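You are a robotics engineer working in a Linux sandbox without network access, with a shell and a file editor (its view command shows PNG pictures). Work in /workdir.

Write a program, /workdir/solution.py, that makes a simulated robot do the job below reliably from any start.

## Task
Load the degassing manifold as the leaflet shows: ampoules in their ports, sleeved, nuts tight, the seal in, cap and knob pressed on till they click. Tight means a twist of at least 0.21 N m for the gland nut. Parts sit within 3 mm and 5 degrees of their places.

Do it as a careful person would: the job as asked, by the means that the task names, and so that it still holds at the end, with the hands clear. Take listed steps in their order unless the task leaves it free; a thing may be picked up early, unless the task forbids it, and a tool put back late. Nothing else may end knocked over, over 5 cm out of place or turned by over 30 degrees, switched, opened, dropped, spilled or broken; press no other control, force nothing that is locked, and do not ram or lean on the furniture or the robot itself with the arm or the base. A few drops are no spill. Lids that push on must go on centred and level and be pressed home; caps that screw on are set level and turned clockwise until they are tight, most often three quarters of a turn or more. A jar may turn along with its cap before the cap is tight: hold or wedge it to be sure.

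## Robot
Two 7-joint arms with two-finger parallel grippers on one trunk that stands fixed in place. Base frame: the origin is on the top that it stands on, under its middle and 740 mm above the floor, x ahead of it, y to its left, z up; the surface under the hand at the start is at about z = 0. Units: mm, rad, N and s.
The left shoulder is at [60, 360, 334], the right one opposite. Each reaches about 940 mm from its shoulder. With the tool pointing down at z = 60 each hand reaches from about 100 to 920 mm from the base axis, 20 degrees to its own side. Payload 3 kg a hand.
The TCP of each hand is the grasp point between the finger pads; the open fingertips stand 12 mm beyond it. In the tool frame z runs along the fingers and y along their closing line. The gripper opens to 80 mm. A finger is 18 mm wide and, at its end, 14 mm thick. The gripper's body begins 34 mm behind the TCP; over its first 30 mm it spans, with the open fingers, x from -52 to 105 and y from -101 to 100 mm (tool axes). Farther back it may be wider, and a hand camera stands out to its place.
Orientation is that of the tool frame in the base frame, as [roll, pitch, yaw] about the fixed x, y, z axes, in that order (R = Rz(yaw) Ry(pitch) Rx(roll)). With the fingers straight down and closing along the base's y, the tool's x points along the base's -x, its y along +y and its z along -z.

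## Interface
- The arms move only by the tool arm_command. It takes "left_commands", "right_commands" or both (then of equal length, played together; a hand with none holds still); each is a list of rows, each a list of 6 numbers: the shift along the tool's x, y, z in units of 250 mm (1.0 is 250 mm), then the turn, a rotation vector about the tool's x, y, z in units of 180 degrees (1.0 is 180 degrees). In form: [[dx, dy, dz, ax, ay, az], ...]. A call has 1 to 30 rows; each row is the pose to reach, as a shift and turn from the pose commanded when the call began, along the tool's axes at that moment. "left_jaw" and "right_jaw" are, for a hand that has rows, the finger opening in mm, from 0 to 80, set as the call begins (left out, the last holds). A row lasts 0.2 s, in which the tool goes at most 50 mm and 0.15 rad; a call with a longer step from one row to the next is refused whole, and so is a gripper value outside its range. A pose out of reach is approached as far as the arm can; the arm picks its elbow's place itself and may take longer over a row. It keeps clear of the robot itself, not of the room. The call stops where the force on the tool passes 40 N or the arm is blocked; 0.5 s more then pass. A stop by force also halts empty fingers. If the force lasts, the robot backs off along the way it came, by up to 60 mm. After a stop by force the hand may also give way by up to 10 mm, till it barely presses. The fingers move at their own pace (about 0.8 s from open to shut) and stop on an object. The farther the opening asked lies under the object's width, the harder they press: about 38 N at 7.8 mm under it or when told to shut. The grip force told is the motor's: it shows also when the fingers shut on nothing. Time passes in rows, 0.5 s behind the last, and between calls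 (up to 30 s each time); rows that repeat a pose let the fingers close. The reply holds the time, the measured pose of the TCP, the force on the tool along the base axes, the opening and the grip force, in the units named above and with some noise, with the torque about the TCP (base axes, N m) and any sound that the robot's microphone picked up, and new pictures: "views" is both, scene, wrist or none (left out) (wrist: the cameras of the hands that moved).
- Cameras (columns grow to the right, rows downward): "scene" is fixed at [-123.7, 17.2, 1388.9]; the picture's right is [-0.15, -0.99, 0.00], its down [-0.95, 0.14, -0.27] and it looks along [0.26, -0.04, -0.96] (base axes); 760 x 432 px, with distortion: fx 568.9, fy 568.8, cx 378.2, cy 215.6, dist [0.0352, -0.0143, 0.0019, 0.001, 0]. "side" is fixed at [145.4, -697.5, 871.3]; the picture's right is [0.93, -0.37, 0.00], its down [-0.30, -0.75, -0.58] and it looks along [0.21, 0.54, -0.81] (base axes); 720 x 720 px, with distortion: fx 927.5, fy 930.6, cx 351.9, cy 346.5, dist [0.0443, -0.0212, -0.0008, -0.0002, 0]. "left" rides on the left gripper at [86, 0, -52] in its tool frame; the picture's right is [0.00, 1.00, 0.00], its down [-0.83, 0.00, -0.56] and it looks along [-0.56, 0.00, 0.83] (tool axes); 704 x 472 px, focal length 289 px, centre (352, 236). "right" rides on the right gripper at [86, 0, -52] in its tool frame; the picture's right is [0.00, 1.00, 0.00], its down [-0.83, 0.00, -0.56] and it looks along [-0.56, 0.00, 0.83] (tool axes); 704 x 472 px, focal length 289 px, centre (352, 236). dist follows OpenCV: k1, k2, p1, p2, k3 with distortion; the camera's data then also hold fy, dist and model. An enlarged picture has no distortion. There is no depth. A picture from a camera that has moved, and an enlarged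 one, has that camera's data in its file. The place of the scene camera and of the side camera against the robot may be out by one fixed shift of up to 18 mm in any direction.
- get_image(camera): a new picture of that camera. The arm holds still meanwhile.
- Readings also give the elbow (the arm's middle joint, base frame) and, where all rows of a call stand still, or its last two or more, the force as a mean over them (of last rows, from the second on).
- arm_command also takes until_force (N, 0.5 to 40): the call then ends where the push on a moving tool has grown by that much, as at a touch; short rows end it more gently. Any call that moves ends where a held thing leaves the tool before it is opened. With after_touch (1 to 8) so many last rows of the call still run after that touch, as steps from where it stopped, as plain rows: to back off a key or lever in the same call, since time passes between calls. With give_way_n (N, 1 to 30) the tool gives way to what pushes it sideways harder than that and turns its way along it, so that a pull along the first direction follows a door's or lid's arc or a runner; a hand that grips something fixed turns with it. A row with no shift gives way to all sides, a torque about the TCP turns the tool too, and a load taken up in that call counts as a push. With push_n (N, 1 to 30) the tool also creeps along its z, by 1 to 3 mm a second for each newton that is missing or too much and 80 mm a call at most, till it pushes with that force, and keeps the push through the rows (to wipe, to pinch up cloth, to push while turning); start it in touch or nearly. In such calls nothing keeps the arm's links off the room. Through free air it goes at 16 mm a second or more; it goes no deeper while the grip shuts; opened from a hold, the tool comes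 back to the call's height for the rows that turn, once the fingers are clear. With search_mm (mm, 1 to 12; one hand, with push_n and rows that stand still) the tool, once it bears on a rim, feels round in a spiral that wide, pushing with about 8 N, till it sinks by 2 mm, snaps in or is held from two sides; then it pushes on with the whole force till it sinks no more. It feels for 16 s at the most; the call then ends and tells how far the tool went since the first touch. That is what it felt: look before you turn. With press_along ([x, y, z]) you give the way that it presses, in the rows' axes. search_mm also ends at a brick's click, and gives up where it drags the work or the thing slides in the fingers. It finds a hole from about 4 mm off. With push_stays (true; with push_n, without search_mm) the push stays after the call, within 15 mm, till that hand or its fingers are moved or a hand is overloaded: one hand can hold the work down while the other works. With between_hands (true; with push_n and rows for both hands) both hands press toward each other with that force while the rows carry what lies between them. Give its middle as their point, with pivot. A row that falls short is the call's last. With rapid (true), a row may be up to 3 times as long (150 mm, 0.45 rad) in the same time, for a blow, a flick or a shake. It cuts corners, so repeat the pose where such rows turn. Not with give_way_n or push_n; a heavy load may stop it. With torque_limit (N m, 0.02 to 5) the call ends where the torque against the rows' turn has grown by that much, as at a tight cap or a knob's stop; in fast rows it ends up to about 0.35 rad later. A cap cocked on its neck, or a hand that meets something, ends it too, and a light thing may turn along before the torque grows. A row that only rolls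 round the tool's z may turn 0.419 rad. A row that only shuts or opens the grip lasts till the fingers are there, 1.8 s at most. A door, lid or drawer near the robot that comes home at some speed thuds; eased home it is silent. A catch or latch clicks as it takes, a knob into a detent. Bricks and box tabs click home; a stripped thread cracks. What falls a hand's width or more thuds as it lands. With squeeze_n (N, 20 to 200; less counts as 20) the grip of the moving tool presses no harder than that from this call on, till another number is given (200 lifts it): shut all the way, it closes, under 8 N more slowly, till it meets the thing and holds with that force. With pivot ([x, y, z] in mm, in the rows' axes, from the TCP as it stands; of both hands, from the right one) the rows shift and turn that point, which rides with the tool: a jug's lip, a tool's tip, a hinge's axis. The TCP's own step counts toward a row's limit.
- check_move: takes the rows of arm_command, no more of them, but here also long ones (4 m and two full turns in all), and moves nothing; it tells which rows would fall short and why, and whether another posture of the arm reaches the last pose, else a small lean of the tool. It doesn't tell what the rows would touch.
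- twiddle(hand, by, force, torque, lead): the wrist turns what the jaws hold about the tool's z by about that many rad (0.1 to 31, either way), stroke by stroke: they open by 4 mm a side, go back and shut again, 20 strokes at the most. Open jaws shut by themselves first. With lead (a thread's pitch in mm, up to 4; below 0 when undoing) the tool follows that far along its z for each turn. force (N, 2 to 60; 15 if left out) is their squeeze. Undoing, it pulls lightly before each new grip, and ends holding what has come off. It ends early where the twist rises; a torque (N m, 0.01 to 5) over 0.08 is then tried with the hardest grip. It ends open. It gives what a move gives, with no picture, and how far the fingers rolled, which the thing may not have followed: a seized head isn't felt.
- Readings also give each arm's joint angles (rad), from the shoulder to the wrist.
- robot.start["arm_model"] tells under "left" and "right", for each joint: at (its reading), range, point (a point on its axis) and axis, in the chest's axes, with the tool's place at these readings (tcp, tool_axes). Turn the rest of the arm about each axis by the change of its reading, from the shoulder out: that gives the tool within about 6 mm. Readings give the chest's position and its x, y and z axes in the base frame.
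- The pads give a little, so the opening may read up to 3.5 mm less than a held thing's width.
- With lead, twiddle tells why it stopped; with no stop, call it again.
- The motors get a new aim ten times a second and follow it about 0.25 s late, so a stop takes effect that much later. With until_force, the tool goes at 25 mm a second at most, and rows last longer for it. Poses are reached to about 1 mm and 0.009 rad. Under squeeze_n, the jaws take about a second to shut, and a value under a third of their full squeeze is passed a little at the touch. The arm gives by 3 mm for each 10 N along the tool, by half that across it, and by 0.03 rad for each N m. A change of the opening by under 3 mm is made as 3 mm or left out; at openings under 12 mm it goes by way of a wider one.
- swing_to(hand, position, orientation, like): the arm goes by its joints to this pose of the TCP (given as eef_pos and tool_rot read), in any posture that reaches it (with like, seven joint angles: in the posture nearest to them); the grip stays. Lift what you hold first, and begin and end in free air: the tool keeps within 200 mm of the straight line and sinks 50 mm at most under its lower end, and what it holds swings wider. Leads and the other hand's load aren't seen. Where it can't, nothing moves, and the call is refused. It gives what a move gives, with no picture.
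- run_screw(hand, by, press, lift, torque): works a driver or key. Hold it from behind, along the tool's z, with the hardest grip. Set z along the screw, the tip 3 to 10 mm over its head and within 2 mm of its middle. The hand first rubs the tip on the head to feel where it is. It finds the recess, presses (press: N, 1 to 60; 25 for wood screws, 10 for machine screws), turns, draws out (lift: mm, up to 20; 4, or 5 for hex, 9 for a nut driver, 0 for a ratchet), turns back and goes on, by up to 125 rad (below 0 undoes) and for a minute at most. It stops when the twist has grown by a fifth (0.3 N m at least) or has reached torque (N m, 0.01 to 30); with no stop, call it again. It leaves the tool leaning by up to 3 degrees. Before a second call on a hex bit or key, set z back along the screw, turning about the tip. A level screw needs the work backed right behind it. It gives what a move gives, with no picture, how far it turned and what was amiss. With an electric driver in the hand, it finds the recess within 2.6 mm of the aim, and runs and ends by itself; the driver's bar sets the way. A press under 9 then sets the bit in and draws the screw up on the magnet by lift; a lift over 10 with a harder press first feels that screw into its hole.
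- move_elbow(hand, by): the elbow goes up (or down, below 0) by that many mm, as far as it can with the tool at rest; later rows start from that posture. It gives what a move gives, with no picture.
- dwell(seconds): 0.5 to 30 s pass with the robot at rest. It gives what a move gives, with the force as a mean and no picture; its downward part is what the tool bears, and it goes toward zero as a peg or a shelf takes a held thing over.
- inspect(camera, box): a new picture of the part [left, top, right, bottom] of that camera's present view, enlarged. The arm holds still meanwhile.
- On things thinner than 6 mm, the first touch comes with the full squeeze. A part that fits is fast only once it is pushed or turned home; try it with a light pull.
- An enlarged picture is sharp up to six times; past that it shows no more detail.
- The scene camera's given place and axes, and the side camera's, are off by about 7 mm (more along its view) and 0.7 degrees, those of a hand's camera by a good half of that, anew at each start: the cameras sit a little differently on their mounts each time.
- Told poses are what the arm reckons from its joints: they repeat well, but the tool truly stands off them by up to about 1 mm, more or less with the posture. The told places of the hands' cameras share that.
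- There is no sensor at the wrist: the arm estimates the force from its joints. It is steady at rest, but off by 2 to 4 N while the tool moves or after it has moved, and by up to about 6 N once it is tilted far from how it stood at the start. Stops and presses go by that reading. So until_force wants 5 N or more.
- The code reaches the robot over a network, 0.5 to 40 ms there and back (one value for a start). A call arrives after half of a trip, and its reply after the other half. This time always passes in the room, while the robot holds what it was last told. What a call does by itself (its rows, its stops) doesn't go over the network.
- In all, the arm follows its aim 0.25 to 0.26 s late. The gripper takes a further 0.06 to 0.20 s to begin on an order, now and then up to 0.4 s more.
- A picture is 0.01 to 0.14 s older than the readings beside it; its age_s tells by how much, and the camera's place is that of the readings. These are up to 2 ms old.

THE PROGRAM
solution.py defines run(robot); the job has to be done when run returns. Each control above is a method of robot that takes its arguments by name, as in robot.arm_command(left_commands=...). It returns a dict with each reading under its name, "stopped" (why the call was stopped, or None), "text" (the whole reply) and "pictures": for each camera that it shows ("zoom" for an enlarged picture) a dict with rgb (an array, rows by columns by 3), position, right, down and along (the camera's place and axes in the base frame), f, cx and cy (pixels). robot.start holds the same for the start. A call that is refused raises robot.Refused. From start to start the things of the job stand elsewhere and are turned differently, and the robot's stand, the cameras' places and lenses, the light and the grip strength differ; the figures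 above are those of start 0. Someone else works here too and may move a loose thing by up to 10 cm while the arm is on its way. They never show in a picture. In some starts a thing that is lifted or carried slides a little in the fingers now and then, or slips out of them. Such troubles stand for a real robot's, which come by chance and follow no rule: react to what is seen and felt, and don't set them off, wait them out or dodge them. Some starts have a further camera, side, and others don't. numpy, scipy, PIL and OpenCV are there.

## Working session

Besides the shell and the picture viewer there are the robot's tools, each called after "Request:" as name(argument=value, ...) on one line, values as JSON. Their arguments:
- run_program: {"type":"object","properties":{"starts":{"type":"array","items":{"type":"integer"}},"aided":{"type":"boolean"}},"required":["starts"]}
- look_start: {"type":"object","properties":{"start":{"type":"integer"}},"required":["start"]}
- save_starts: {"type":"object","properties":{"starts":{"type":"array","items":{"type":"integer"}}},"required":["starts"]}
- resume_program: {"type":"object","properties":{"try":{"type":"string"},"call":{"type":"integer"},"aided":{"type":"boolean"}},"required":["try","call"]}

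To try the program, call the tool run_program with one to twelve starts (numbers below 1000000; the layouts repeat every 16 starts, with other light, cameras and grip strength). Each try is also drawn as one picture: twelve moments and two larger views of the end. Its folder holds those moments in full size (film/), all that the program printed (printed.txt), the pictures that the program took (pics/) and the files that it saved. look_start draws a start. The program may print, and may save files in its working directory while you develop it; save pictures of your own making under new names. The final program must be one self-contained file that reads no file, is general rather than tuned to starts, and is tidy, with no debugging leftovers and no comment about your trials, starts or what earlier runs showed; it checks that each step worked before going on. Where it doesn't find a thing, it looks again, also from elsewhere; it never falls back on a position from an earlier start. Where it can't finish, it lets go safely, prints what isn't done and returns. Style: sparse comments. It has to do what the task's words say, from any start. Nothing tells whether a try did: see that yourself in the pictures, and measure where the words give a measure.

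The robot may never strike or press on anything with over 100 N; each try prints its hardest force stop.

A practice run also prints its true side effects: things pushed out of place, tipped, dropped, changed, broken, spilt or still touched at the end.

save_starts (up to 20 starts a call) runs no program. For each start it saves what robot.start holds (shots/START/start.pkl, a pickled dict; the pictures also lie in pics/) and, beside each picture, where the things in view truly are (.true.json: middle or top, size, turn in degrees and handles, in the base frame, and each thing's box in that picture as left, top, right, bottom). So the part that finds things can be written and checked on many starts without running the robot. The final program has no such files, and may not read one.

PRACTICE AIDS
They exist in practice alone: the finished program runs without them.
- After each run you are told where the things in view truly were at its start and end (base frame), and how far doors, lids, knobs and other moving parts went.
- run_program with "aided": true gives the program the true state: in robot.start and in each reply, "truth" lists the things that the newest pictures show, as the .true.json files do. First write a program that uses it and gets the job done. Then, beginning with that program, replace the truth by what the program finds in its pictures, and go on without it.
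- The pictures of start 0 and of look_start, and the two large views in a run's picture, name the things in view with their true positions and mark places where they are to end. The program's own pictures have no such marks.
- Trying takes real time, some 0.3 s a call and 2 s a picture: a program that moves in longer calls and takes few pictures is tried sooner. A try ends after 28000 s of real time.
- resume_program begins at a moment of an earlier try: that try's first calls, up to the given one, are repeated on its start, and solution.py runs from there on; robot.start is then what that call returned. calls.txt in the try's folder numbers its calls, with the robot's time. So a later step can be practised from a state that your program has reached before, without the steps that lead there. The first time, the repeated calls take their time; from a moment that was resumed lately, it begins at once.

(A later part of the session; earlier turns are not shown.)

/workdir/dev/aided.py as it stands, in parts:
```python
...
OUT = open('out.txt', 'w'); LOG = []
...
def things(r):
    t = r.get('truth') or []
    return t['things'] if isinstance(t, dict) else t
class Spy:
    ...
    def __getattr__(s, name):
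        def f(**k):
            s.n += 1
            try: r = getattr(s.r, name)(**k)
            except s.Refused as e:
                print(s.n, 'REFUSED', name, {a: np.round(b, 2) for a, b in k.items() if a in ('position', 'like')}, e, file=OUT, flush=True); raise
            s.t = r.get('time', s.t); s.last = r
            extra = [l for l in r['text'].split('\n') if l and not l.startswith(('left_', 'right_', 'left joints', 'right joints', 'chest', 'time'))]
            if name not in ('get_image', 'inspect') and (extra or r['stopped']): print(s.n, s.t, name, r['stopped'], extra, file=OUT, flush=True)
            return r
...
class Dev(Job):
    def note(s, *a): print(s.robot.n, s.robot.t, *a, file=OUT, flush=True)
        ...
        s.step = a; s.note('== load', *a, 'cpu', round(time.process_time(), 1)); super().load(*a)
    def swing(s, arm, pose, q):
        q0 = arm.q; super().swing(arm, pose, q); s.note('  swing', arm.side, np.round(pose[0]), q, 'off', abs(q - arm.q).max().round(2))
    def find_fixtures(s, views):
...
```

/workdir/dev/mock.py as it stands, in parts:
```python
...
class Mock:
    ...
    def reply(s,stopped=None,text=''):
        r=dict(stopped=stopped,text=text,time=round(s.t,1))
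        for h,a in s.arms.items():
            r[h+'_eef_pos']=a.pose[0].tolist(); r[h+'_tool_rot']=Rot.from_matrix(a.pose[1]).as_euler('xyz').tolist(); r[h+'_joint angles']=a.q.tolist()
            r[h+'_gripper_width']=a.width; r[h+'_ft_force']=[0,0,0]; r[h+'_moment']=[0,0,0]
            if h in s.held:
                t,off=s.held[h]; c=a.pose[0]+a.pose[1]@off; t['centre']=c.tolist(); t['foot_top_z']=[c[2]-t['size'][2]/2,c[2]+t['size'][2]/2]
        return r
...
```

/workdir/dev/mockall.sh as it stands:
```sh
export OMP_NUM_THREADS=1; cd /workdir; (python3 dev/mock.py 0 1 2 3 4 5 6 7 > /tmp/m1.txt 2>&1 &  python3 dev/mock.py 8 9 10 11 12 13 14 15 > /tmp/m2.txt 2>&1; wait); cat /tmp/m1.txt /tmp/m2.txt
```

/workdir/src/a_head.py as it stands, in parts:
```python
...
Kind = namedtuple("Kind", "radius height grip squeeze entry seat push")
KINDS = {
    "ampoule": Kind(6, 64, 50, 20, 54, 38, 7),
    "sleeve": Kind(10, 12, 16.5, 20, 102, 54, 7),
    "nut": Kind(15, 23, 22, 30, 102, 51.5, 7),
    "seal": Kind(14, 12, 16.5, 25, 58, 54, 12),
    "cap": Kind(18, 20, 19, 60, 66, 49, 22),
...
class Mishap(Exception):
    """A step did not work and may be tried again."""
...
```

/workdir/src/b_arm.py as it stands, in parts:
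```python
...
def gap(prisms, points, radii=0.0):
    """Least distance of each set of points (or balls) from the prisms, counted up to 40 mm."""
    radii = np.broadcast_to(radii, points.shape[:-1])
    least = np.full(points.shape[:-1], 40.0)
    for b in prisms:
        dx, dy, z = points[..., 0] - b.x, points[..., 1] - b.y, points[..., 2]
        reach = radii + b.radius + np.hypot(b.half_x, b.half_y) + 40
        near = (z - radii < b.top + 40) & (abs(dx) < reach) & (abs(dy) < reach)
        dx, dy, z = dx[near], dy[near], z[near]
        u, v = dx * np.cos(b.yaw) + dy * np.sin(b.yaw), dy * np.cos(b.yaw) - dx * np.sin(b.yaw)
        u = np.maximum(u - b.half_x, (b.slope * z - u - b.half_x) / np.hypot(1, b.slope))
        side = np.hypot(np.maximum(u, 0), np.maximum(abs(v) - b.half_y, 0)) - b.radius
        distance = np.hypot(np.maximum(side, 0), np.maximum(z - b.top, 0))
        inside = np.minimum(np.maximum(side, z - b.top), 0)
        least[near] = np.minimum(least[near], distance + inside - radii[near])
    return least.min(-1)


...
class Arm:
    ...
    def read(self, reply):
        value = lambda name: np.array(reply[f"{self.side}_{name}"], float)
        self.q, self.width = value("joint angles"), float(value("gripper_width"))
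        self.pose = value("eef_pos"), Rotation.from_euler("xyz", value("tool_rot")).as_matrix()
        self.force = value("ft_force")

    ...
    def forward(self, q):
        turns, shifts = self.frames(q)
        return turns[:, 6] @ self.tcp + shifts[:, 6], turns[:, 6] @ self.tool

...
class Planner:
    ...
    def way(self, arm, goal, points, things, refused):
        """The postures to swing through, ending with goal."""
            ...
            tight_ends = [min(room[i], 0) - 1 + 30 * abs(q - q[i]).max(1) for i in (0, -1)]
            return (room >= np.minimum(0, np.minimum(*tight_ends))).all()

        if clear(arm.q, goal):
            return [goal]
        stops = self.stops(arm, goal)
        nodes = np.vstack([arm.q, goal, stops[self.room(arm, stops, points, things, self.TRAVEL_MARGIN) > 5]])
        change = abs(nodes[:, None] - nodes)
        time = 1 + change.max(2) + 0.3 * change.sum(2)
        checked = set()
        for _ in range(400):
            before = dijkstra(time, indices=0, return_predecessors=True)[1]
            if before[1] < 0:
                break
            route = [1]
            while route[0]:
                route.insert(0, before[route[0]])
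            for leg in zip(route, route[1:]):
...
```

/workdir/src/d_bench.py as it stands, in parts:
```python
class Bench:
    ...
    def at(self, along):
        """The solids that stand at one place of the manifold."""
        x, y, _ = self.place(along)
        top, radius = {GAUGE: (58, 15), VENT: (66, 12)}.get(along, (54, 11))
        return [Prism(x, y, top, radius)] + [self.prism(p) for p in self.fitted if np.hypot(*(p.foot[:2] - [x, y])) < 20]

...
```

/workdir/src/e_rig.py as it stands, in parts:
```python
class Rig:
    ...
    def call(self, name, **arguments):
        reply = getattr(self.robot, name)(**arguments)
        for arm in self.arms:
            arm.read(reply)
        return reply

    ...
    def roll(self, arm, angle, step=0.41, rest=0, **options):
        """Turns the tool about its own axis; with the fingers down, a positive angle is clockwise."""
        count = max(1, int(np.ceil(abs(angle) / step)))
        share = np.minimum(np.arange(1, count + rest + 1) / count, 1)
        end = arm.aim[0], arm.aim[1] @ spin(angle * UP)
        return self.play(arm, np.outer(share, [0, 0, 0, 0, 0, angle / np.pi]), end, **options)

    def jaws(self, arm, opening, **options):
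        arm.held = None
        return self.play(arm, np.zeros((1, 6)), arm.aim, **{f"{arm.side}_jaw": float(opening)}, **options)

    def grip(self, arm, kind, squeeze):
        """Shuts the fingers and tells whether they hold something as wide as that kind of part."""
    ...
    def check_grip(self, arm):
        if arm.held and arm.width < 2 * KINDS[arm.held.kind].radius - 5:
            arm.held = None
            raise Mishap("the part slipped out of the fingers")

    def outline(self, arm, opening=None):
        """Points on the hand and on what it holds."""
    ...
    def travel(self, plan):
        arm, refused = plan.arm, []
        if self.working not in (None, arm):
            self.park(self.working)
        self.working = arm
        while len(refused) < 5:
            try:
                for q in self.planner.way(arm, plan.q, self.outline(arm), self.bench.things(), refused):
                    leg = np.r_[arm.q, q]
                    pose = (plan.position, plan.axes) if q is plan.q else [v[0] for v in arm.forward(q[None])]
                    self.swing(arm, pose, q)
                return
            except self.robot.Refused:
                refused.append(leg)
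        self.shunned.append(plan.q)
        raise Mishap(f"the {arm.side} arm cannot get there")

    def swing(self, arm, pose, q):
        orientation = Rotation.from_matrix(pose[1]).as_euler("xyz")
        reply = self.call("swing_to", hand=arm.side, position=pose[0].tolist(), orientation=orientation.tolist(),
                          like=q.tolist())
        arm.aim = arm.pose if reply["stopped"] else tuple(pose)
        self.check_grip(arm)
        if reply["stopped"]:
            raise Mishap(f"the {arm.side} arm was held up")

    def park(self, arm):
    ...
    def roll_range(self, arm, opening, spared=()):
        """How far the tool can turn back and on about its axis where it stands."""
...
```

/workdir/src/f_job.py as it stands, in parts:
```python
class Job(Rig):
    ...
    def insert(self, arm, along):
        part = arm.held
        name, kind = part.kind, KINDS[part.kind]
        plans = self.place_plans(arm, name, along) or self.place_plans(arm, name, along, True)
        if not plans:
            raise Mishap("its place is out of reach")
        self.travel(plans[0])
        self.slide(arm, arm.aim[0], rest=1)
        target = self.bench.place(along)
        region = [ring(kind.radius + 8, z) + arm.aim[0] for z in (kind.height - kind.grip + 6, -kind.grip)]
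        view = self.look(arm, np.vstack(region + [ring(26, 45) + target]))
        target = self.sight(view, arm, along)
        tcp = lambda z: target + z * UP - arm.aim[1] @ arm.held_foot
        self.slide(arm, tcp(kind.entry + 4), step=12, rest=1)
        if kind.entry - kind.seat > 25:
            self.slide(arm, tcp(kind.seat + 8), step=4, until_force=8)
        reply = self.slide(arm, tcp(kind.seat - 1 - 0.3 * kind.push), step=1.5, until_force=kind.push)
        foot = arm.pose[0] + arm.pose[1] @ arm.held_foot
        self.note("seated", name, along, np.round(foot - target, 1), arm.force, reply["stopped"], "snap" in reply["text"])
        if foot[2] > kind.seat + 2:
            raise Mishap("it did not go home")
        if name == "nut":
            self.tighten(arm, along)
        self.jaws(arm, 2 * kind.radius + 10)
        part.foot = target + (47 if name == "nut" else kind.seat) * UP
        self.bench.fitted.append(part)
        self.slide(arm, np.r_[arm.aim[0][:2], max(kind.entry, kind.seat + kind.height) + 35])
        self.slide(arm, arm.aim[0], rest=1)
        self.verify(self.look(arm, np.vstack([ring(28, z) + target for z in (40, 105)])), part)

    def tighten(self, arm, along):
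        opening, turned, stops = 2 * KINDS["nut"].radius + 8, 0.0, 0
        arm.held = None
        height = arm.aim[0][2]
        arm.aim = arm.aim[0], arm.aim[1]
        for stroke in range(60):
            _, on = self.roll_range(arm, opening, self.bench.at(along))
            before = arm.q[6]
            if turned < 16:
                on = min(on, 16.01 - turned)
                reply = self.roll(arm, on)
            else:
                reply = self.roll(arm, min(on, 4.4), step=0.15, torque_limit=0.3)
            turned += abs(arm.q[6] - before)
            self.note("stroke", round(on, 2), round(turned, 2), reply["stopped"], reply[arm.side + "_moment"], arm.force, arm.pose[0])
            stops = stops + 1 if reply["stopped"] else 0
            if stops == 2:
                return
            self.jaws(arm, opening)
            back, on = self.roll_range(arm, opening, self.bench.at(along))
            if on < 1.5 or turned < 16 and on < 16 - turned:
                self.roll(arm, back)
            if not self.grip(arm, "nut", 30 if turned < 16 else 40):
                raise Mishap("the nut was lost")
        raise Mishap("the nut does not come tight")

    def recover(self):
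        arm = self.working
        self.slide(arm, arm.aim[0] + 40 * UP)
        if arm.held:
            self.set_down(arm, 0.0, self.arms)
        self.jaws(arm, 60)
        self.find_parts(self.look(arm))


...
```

View /tmp/m.png

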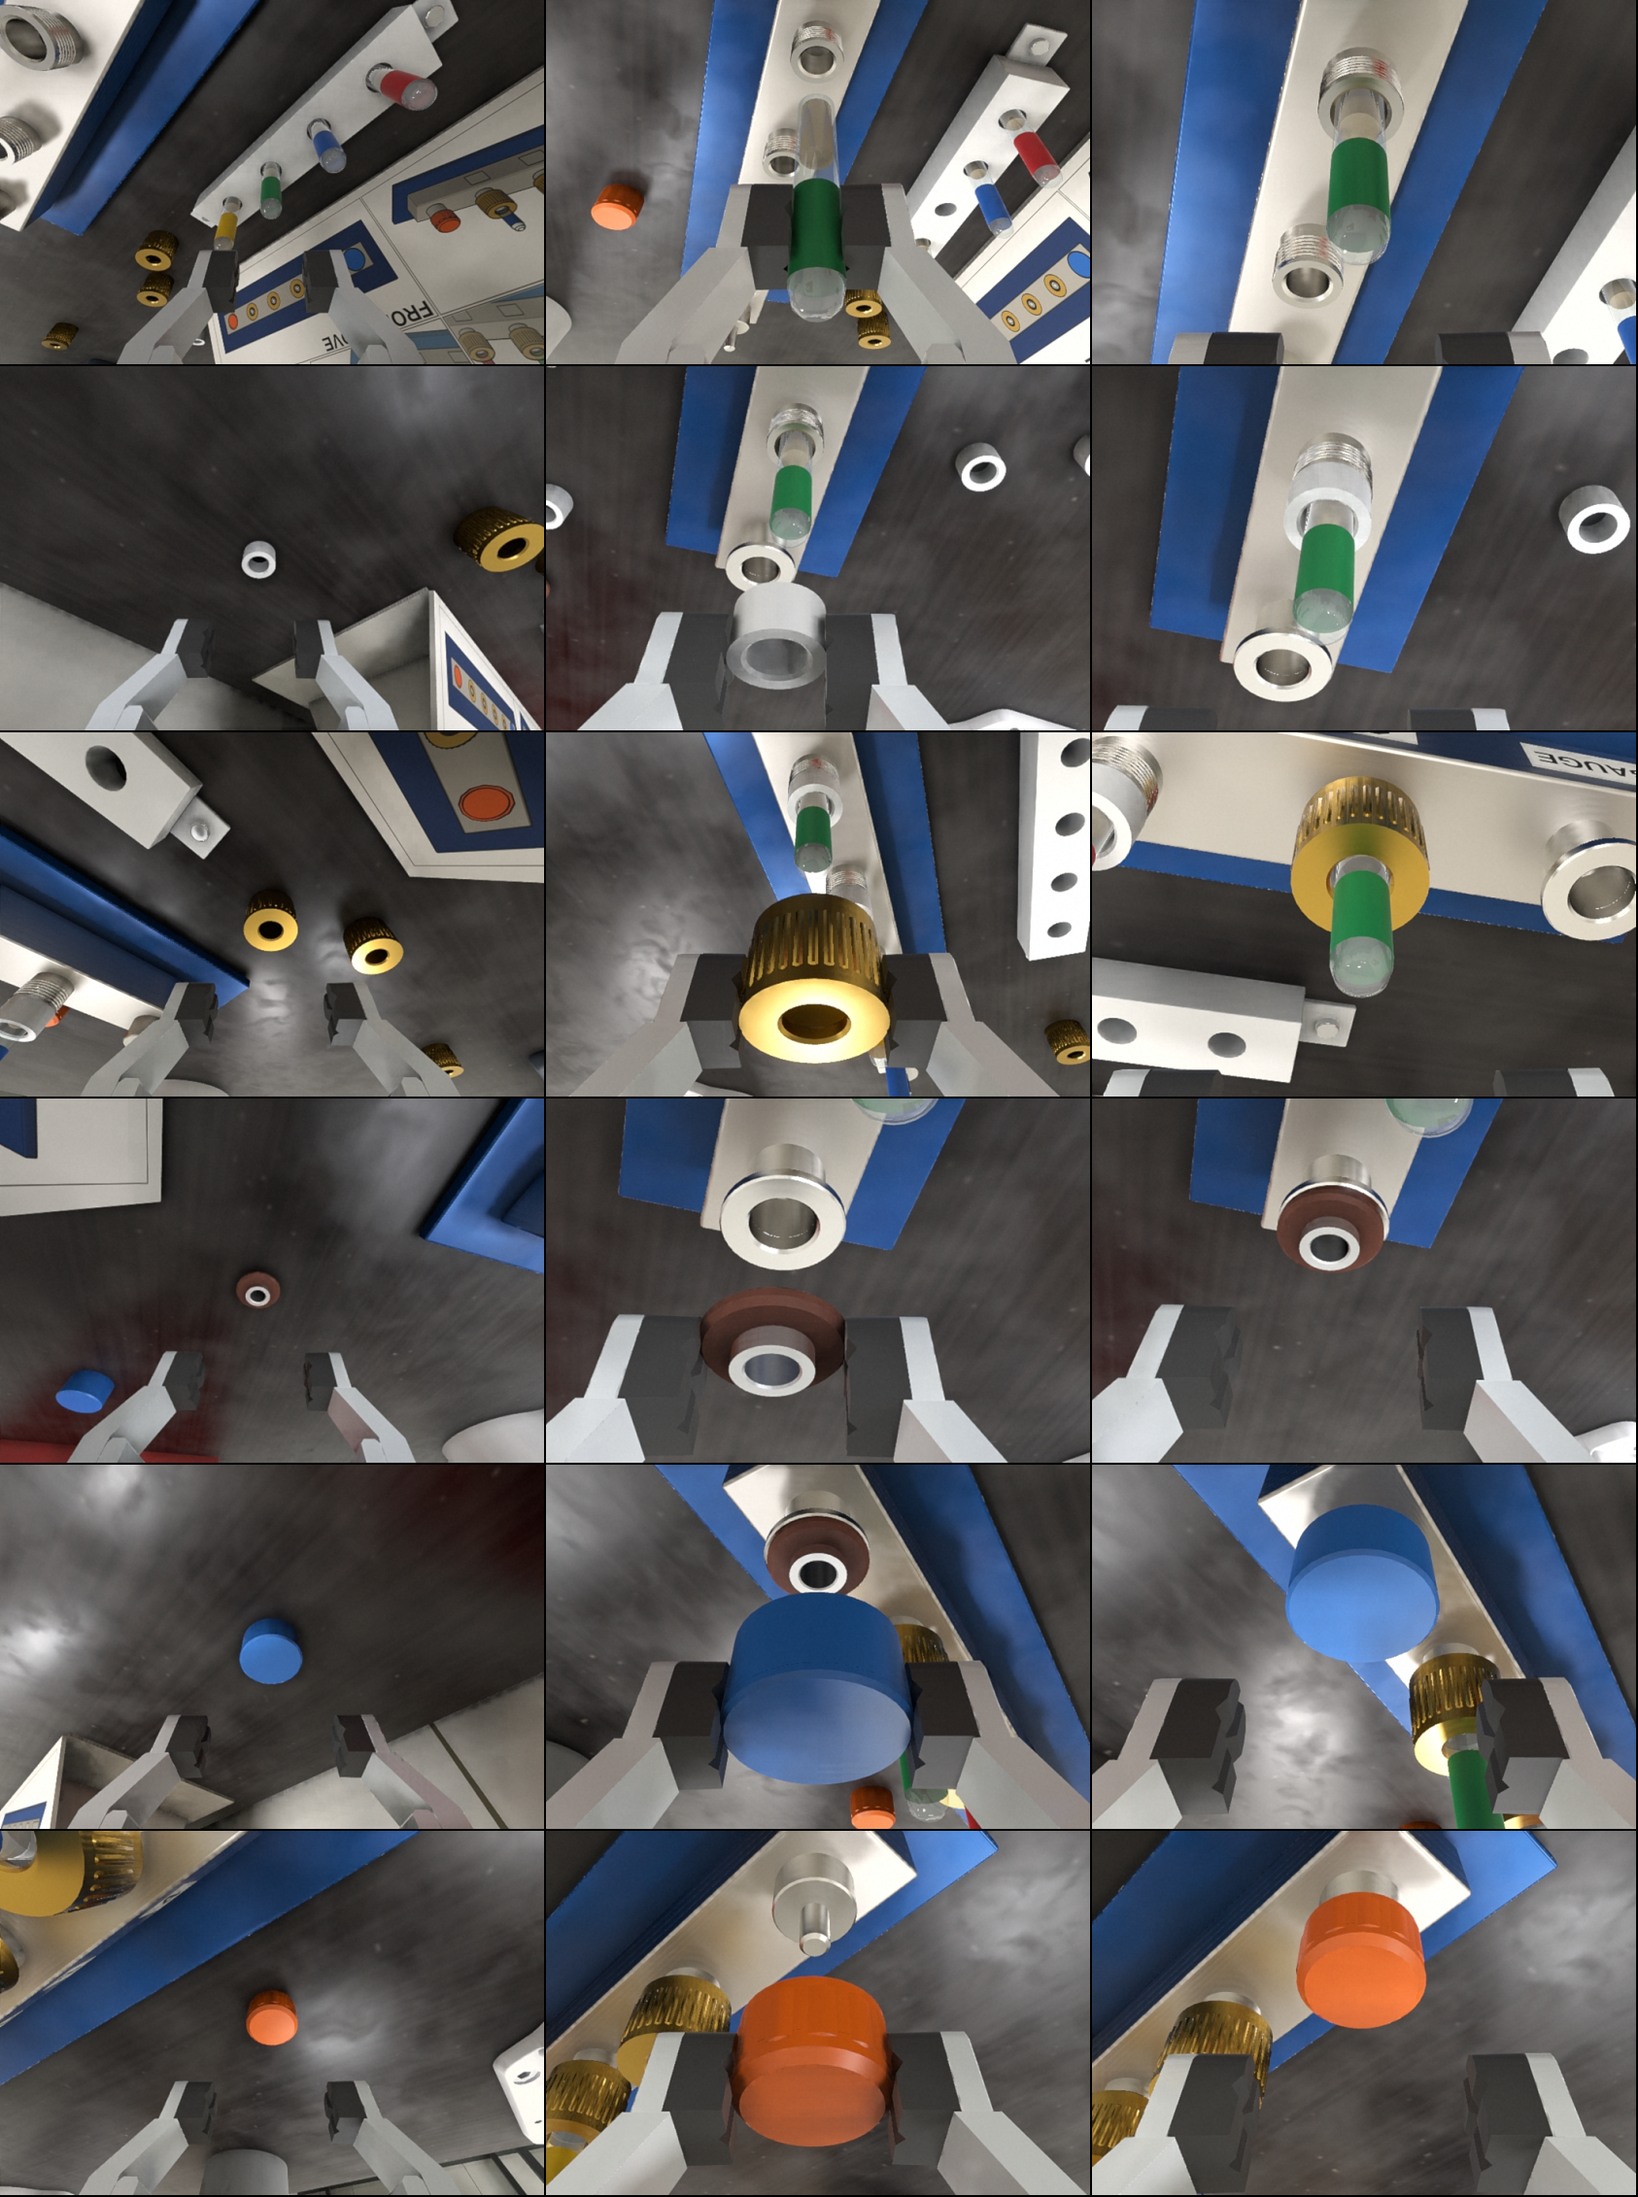

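```bash
cd /workdir && python3 - <<'EOF'
import re
def sub(path, a, b):
    s=open(path).read(); assert s.count(a)==1,(path,a,s.count(a)); open(path,'w').write(s.replace(a,b))
sub('src/a_head.py','Kind(6, 64, 50, 20','Kind(6, 64, 45, 20')
sub('src/b_arm.py','''        side = np.hypot(np.maximum(u, 0), np.maximum(abs(v) - b.half_y, 0)) - b.radius
''','''        v = abs(v) - b.half_y
        side = np.hypot(np.maximum(u, 0), np.maximum(v, 0)) + np.minimum(np.maximum(u, v), 0) - b.radius
''')
sub('src/b_arm.py','''        time = 1 + change.max(2) + 0.3 * change.sum(2)
''','''        tilt = 1 + arm.forward(nodes)[1][:, 2, 2]
        time = 1 + change.max(2) + 0.3 * change.sum(2) + 4 * tilt
''')
sub('src/e_rig.py','''        while len(refused) < 5:
            try:
                for q in self.planner.way(arm, plan.q, self.outline(arm), self.bench.things(), refused):
                    leg = np.r_[arm.q, q]
                    pose = (plan.position, plan.axes) if q is plan.q else [v[0] for v in arm.forward(q[None])]
                    self.swing(arm, pose, q)
                return
            except self.robot.Refused:
                refused.append(leg)
        self.shunned.append(plan.q)
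        raise Mishap(f"the {arm.side} arm cannot get there")

    def swing(self, arm, pose, q):
        orientation = Rotation.from_matrix(pose[1]).as_euler("xyz")
        reply = self.call("swing_to", hand=arm.side, position=pose[0].tolist(), orientation=orientation.tolist(),
                          like=q.tolist())
        arm.aim = arm.pose if reply["stopped"] else tuple(pose)
        self.check_grip(arm)
        if reply["stopped"]:
            raise Mishap(f"the {arm.side} arm was held up")
''','''        for _ in range(16):
            for q in self.planner.way(arm, plan.q, self.outline(arm), self.bench.things(), refused):
                if not self.swing(arm, q):
                    leg = np.r_[arm.q, q]
                    shares = (0.6, 0.35, 0.8) if abs(q - arm.q).max() > 0.3 else ()
                    if not any(self.swing(arm, arm.q + share * (q - arm.q)) for share in shares):
                        refused.append(leg)
                    break
            else:
                arm.aim = plan.position, plan.axes
                return
        self.shunned.append(plan.q)
        raise Mishap(f"the {arm.side} arm cannot get there")

    def swing(self, arm, q):
        """Goes to a posture, and tells whether the robot took the order."""
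        position, axes = (v[0] for v in arm.forward(q[None]))
        try:
            reply = self.call("swing_to", hand=arm.side, position=position.tolist(), like=q.tolist(),
                              orientation=Rotation.from_matrix(axes).as_euler("xyz").tolist())
        except self.robot.Refused:
            return False
        arm.aim = arm.pose if reply["stopped"] else (position, axes)
        self.check_grip(arm)
        if reply["stopped"]:
            raise Mishap(f"the {arm.side} arm was held up")
        return True
''')
sub('src/e_rig.py','''            else:
                arm.aim = plan.position, plan.axes
                return
''','''            else:
                return
''')
s=open('src/f_job.py').read(); i=s.index('    def tighten('); j=s.index('    def recover(')
s=s[:i]+'''    def tighten(self, arm, along):
        """Turns the nut clockwise, stroke by stroke, until the twist has stopped two strokes in a row."""
        opening, free_run, stops = 2 * KINDS["nut"].radius + 8, 15.0, 0
        arm.held = None
        for _ in range(30):
            on = self.roll_range(arm, opening, self.bench.at(along))[1]
            if free_run > 1:
                self.roll(arm, min(on, free_run))
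                free_run -= on
            else:
                reply = self.roll(arm, min(on, 4.4), step=0.15, torque_limit=0.3)
                stops = stops + 1 if reply["stopped"] else 0
                self.note("stroke", round(on, 2), str(reply["stopped"])[:20], reply[arm.side + "_finger_force"], arm.force, arm.pose[0])
            if stops == 2:
                return
            self.jaws(arm, opening)
            back, on = self.roll_range(arm, opening, self.bench.at(along))
            if on < (1.2 if stops else 3):
                self.roll(arm, max(back, -1.5) if stops else back)
            if not self.grip(arm, "nut", 30 if free_run > 1 else 45):
                raise Mishap("the nut was lost")
        raise Mishap("the nut does not come tight")

'''+s[j:]
open('src/f_job.py','w').write(s)
sub('dev/aided.py','''    def swing(s, arm, pose, q):
        q0 = arm.q; super().swing(arm, pose, q); s.note('  swing', arm.side, np.round(pose[0]), q, 'off', abs(q - arm.q).max().round(2))''','''    def swing(s, arm, q):
        ok = super().swing(arm, q); s.note('  swing', ok, arm.side, np.round(arm.aim[0]), q, 'off', abs(q - arm.q).max().round(2)); return ok''')
sub('dev/aided.py',"if name not in ('get_image', 'inspect') and (extra or r['stopped']): print(s.n, s.t, name, r['stopped'], extra, file=OUT, flush=True)",
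"""extra = [l[:60] for l in extra if 'by as much as was asked' not in l and 'by the amount asked' not in l]
            if name not in ('get_image', 'inspect') and extra: print(s.n, s.t, name, extra, file=OUT, flush=True)""")
sub('src/f_job.py','reply["stopped"], "snap" in','str(reply["stopped"])[:18], "snap" in')
EOF
grep -n "def solve" -A16 src/b_arm.py | tail -3; bash dev/build.sh aided; bash dev/mockall.sh
```

```text
120-            q[:, 3] = np.maximum(q[:, 3], 0.52)
121-        return q, abs(error).max(1) < 2e-3
122-
917 solution.py
FAILED KeyError('left_finger_force')
0 False sim 314 cpu 11 swings 48 mishaps 0 strokes 1
FAILED KeyError('right_finger_force')
1 False sim 316 cpu 15 swings 49 mishaps 0 strokes 1
FAILED Mishap('the sleeve would not go in')
2 False sim 331 cpu 16 swings 59 mishaps 6 strokes 0
FAILED KeyError('left_finger_force')
3 False sim 285 cpu 9 swings 40 mishaps 0 strokes 1
FAILED KeyError('left_finger_force')
4 False sim 310 cpu 11 swings 46 mishaps 0 strokes 1
FAILED KeyError('right_finger_force')
5 False sim 263 cpu 9 swings 33 mishaps 0 strokes 1
FAILED KeyError('right_finger_force')
6 False sim 266 cpu 8 swings 35 mishaps 0 strokes 1
FAILED KeyError('left_finger_force')
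7 False sim 330 cpu 15 swings 47 mishaps 0 strokes 1
FAILED KeyError('right_finger_force')
8 False sim 290 cpu 9 swings 39 mishaps 0 strokes 1
FAILED KeyError('right_finger_force')
9 False sim 377 cpu 17 swings 65 mishaps 0 strokes 1
FAILED Mishap('the sleeve would not go in')
10 False sim 309 cpu 39 swings 53 mishaps 18 strokes 0
FAILED KeyError('right_finger_force')
11 False sim 242 cpu 5 swings 29 mishaps 0 strokes 1
FAILED KeyError('right_finger_force')
12 False sim 341 cpu 17 swings 52 mishaps 0 strokes 1
FAILED KeyError('right_finger_force')
13 False sim 241 cpu 6 swings 31 mishaps 0 strokes 1
FAILED KeyError('left_finger_force')
14 False sim 319 cpu 15 swings 50 mishaps 0 strokes 1
FAILED KeyError('right_finger_force')
15 False sim 272 cpu 8 swings 38 mishaps 0 strokes 1
```

```bash
cd /workdir && sed -i "s/r\[h+'_moment'\]=\[0,0,0\]/r[h+'_moment']=[0,0,0]; r[h+'_finger_force']=0/" dev/mock.py && OMP_NUM_THREADS=1 python3 dev/mock.py 11 12
```

```text
11 True sim 515 cpu 9 swings 49 mishaps 0 strokes 8
12 True sim 611 cpu 21 swings 74 mishaps 0 strokes 8
```

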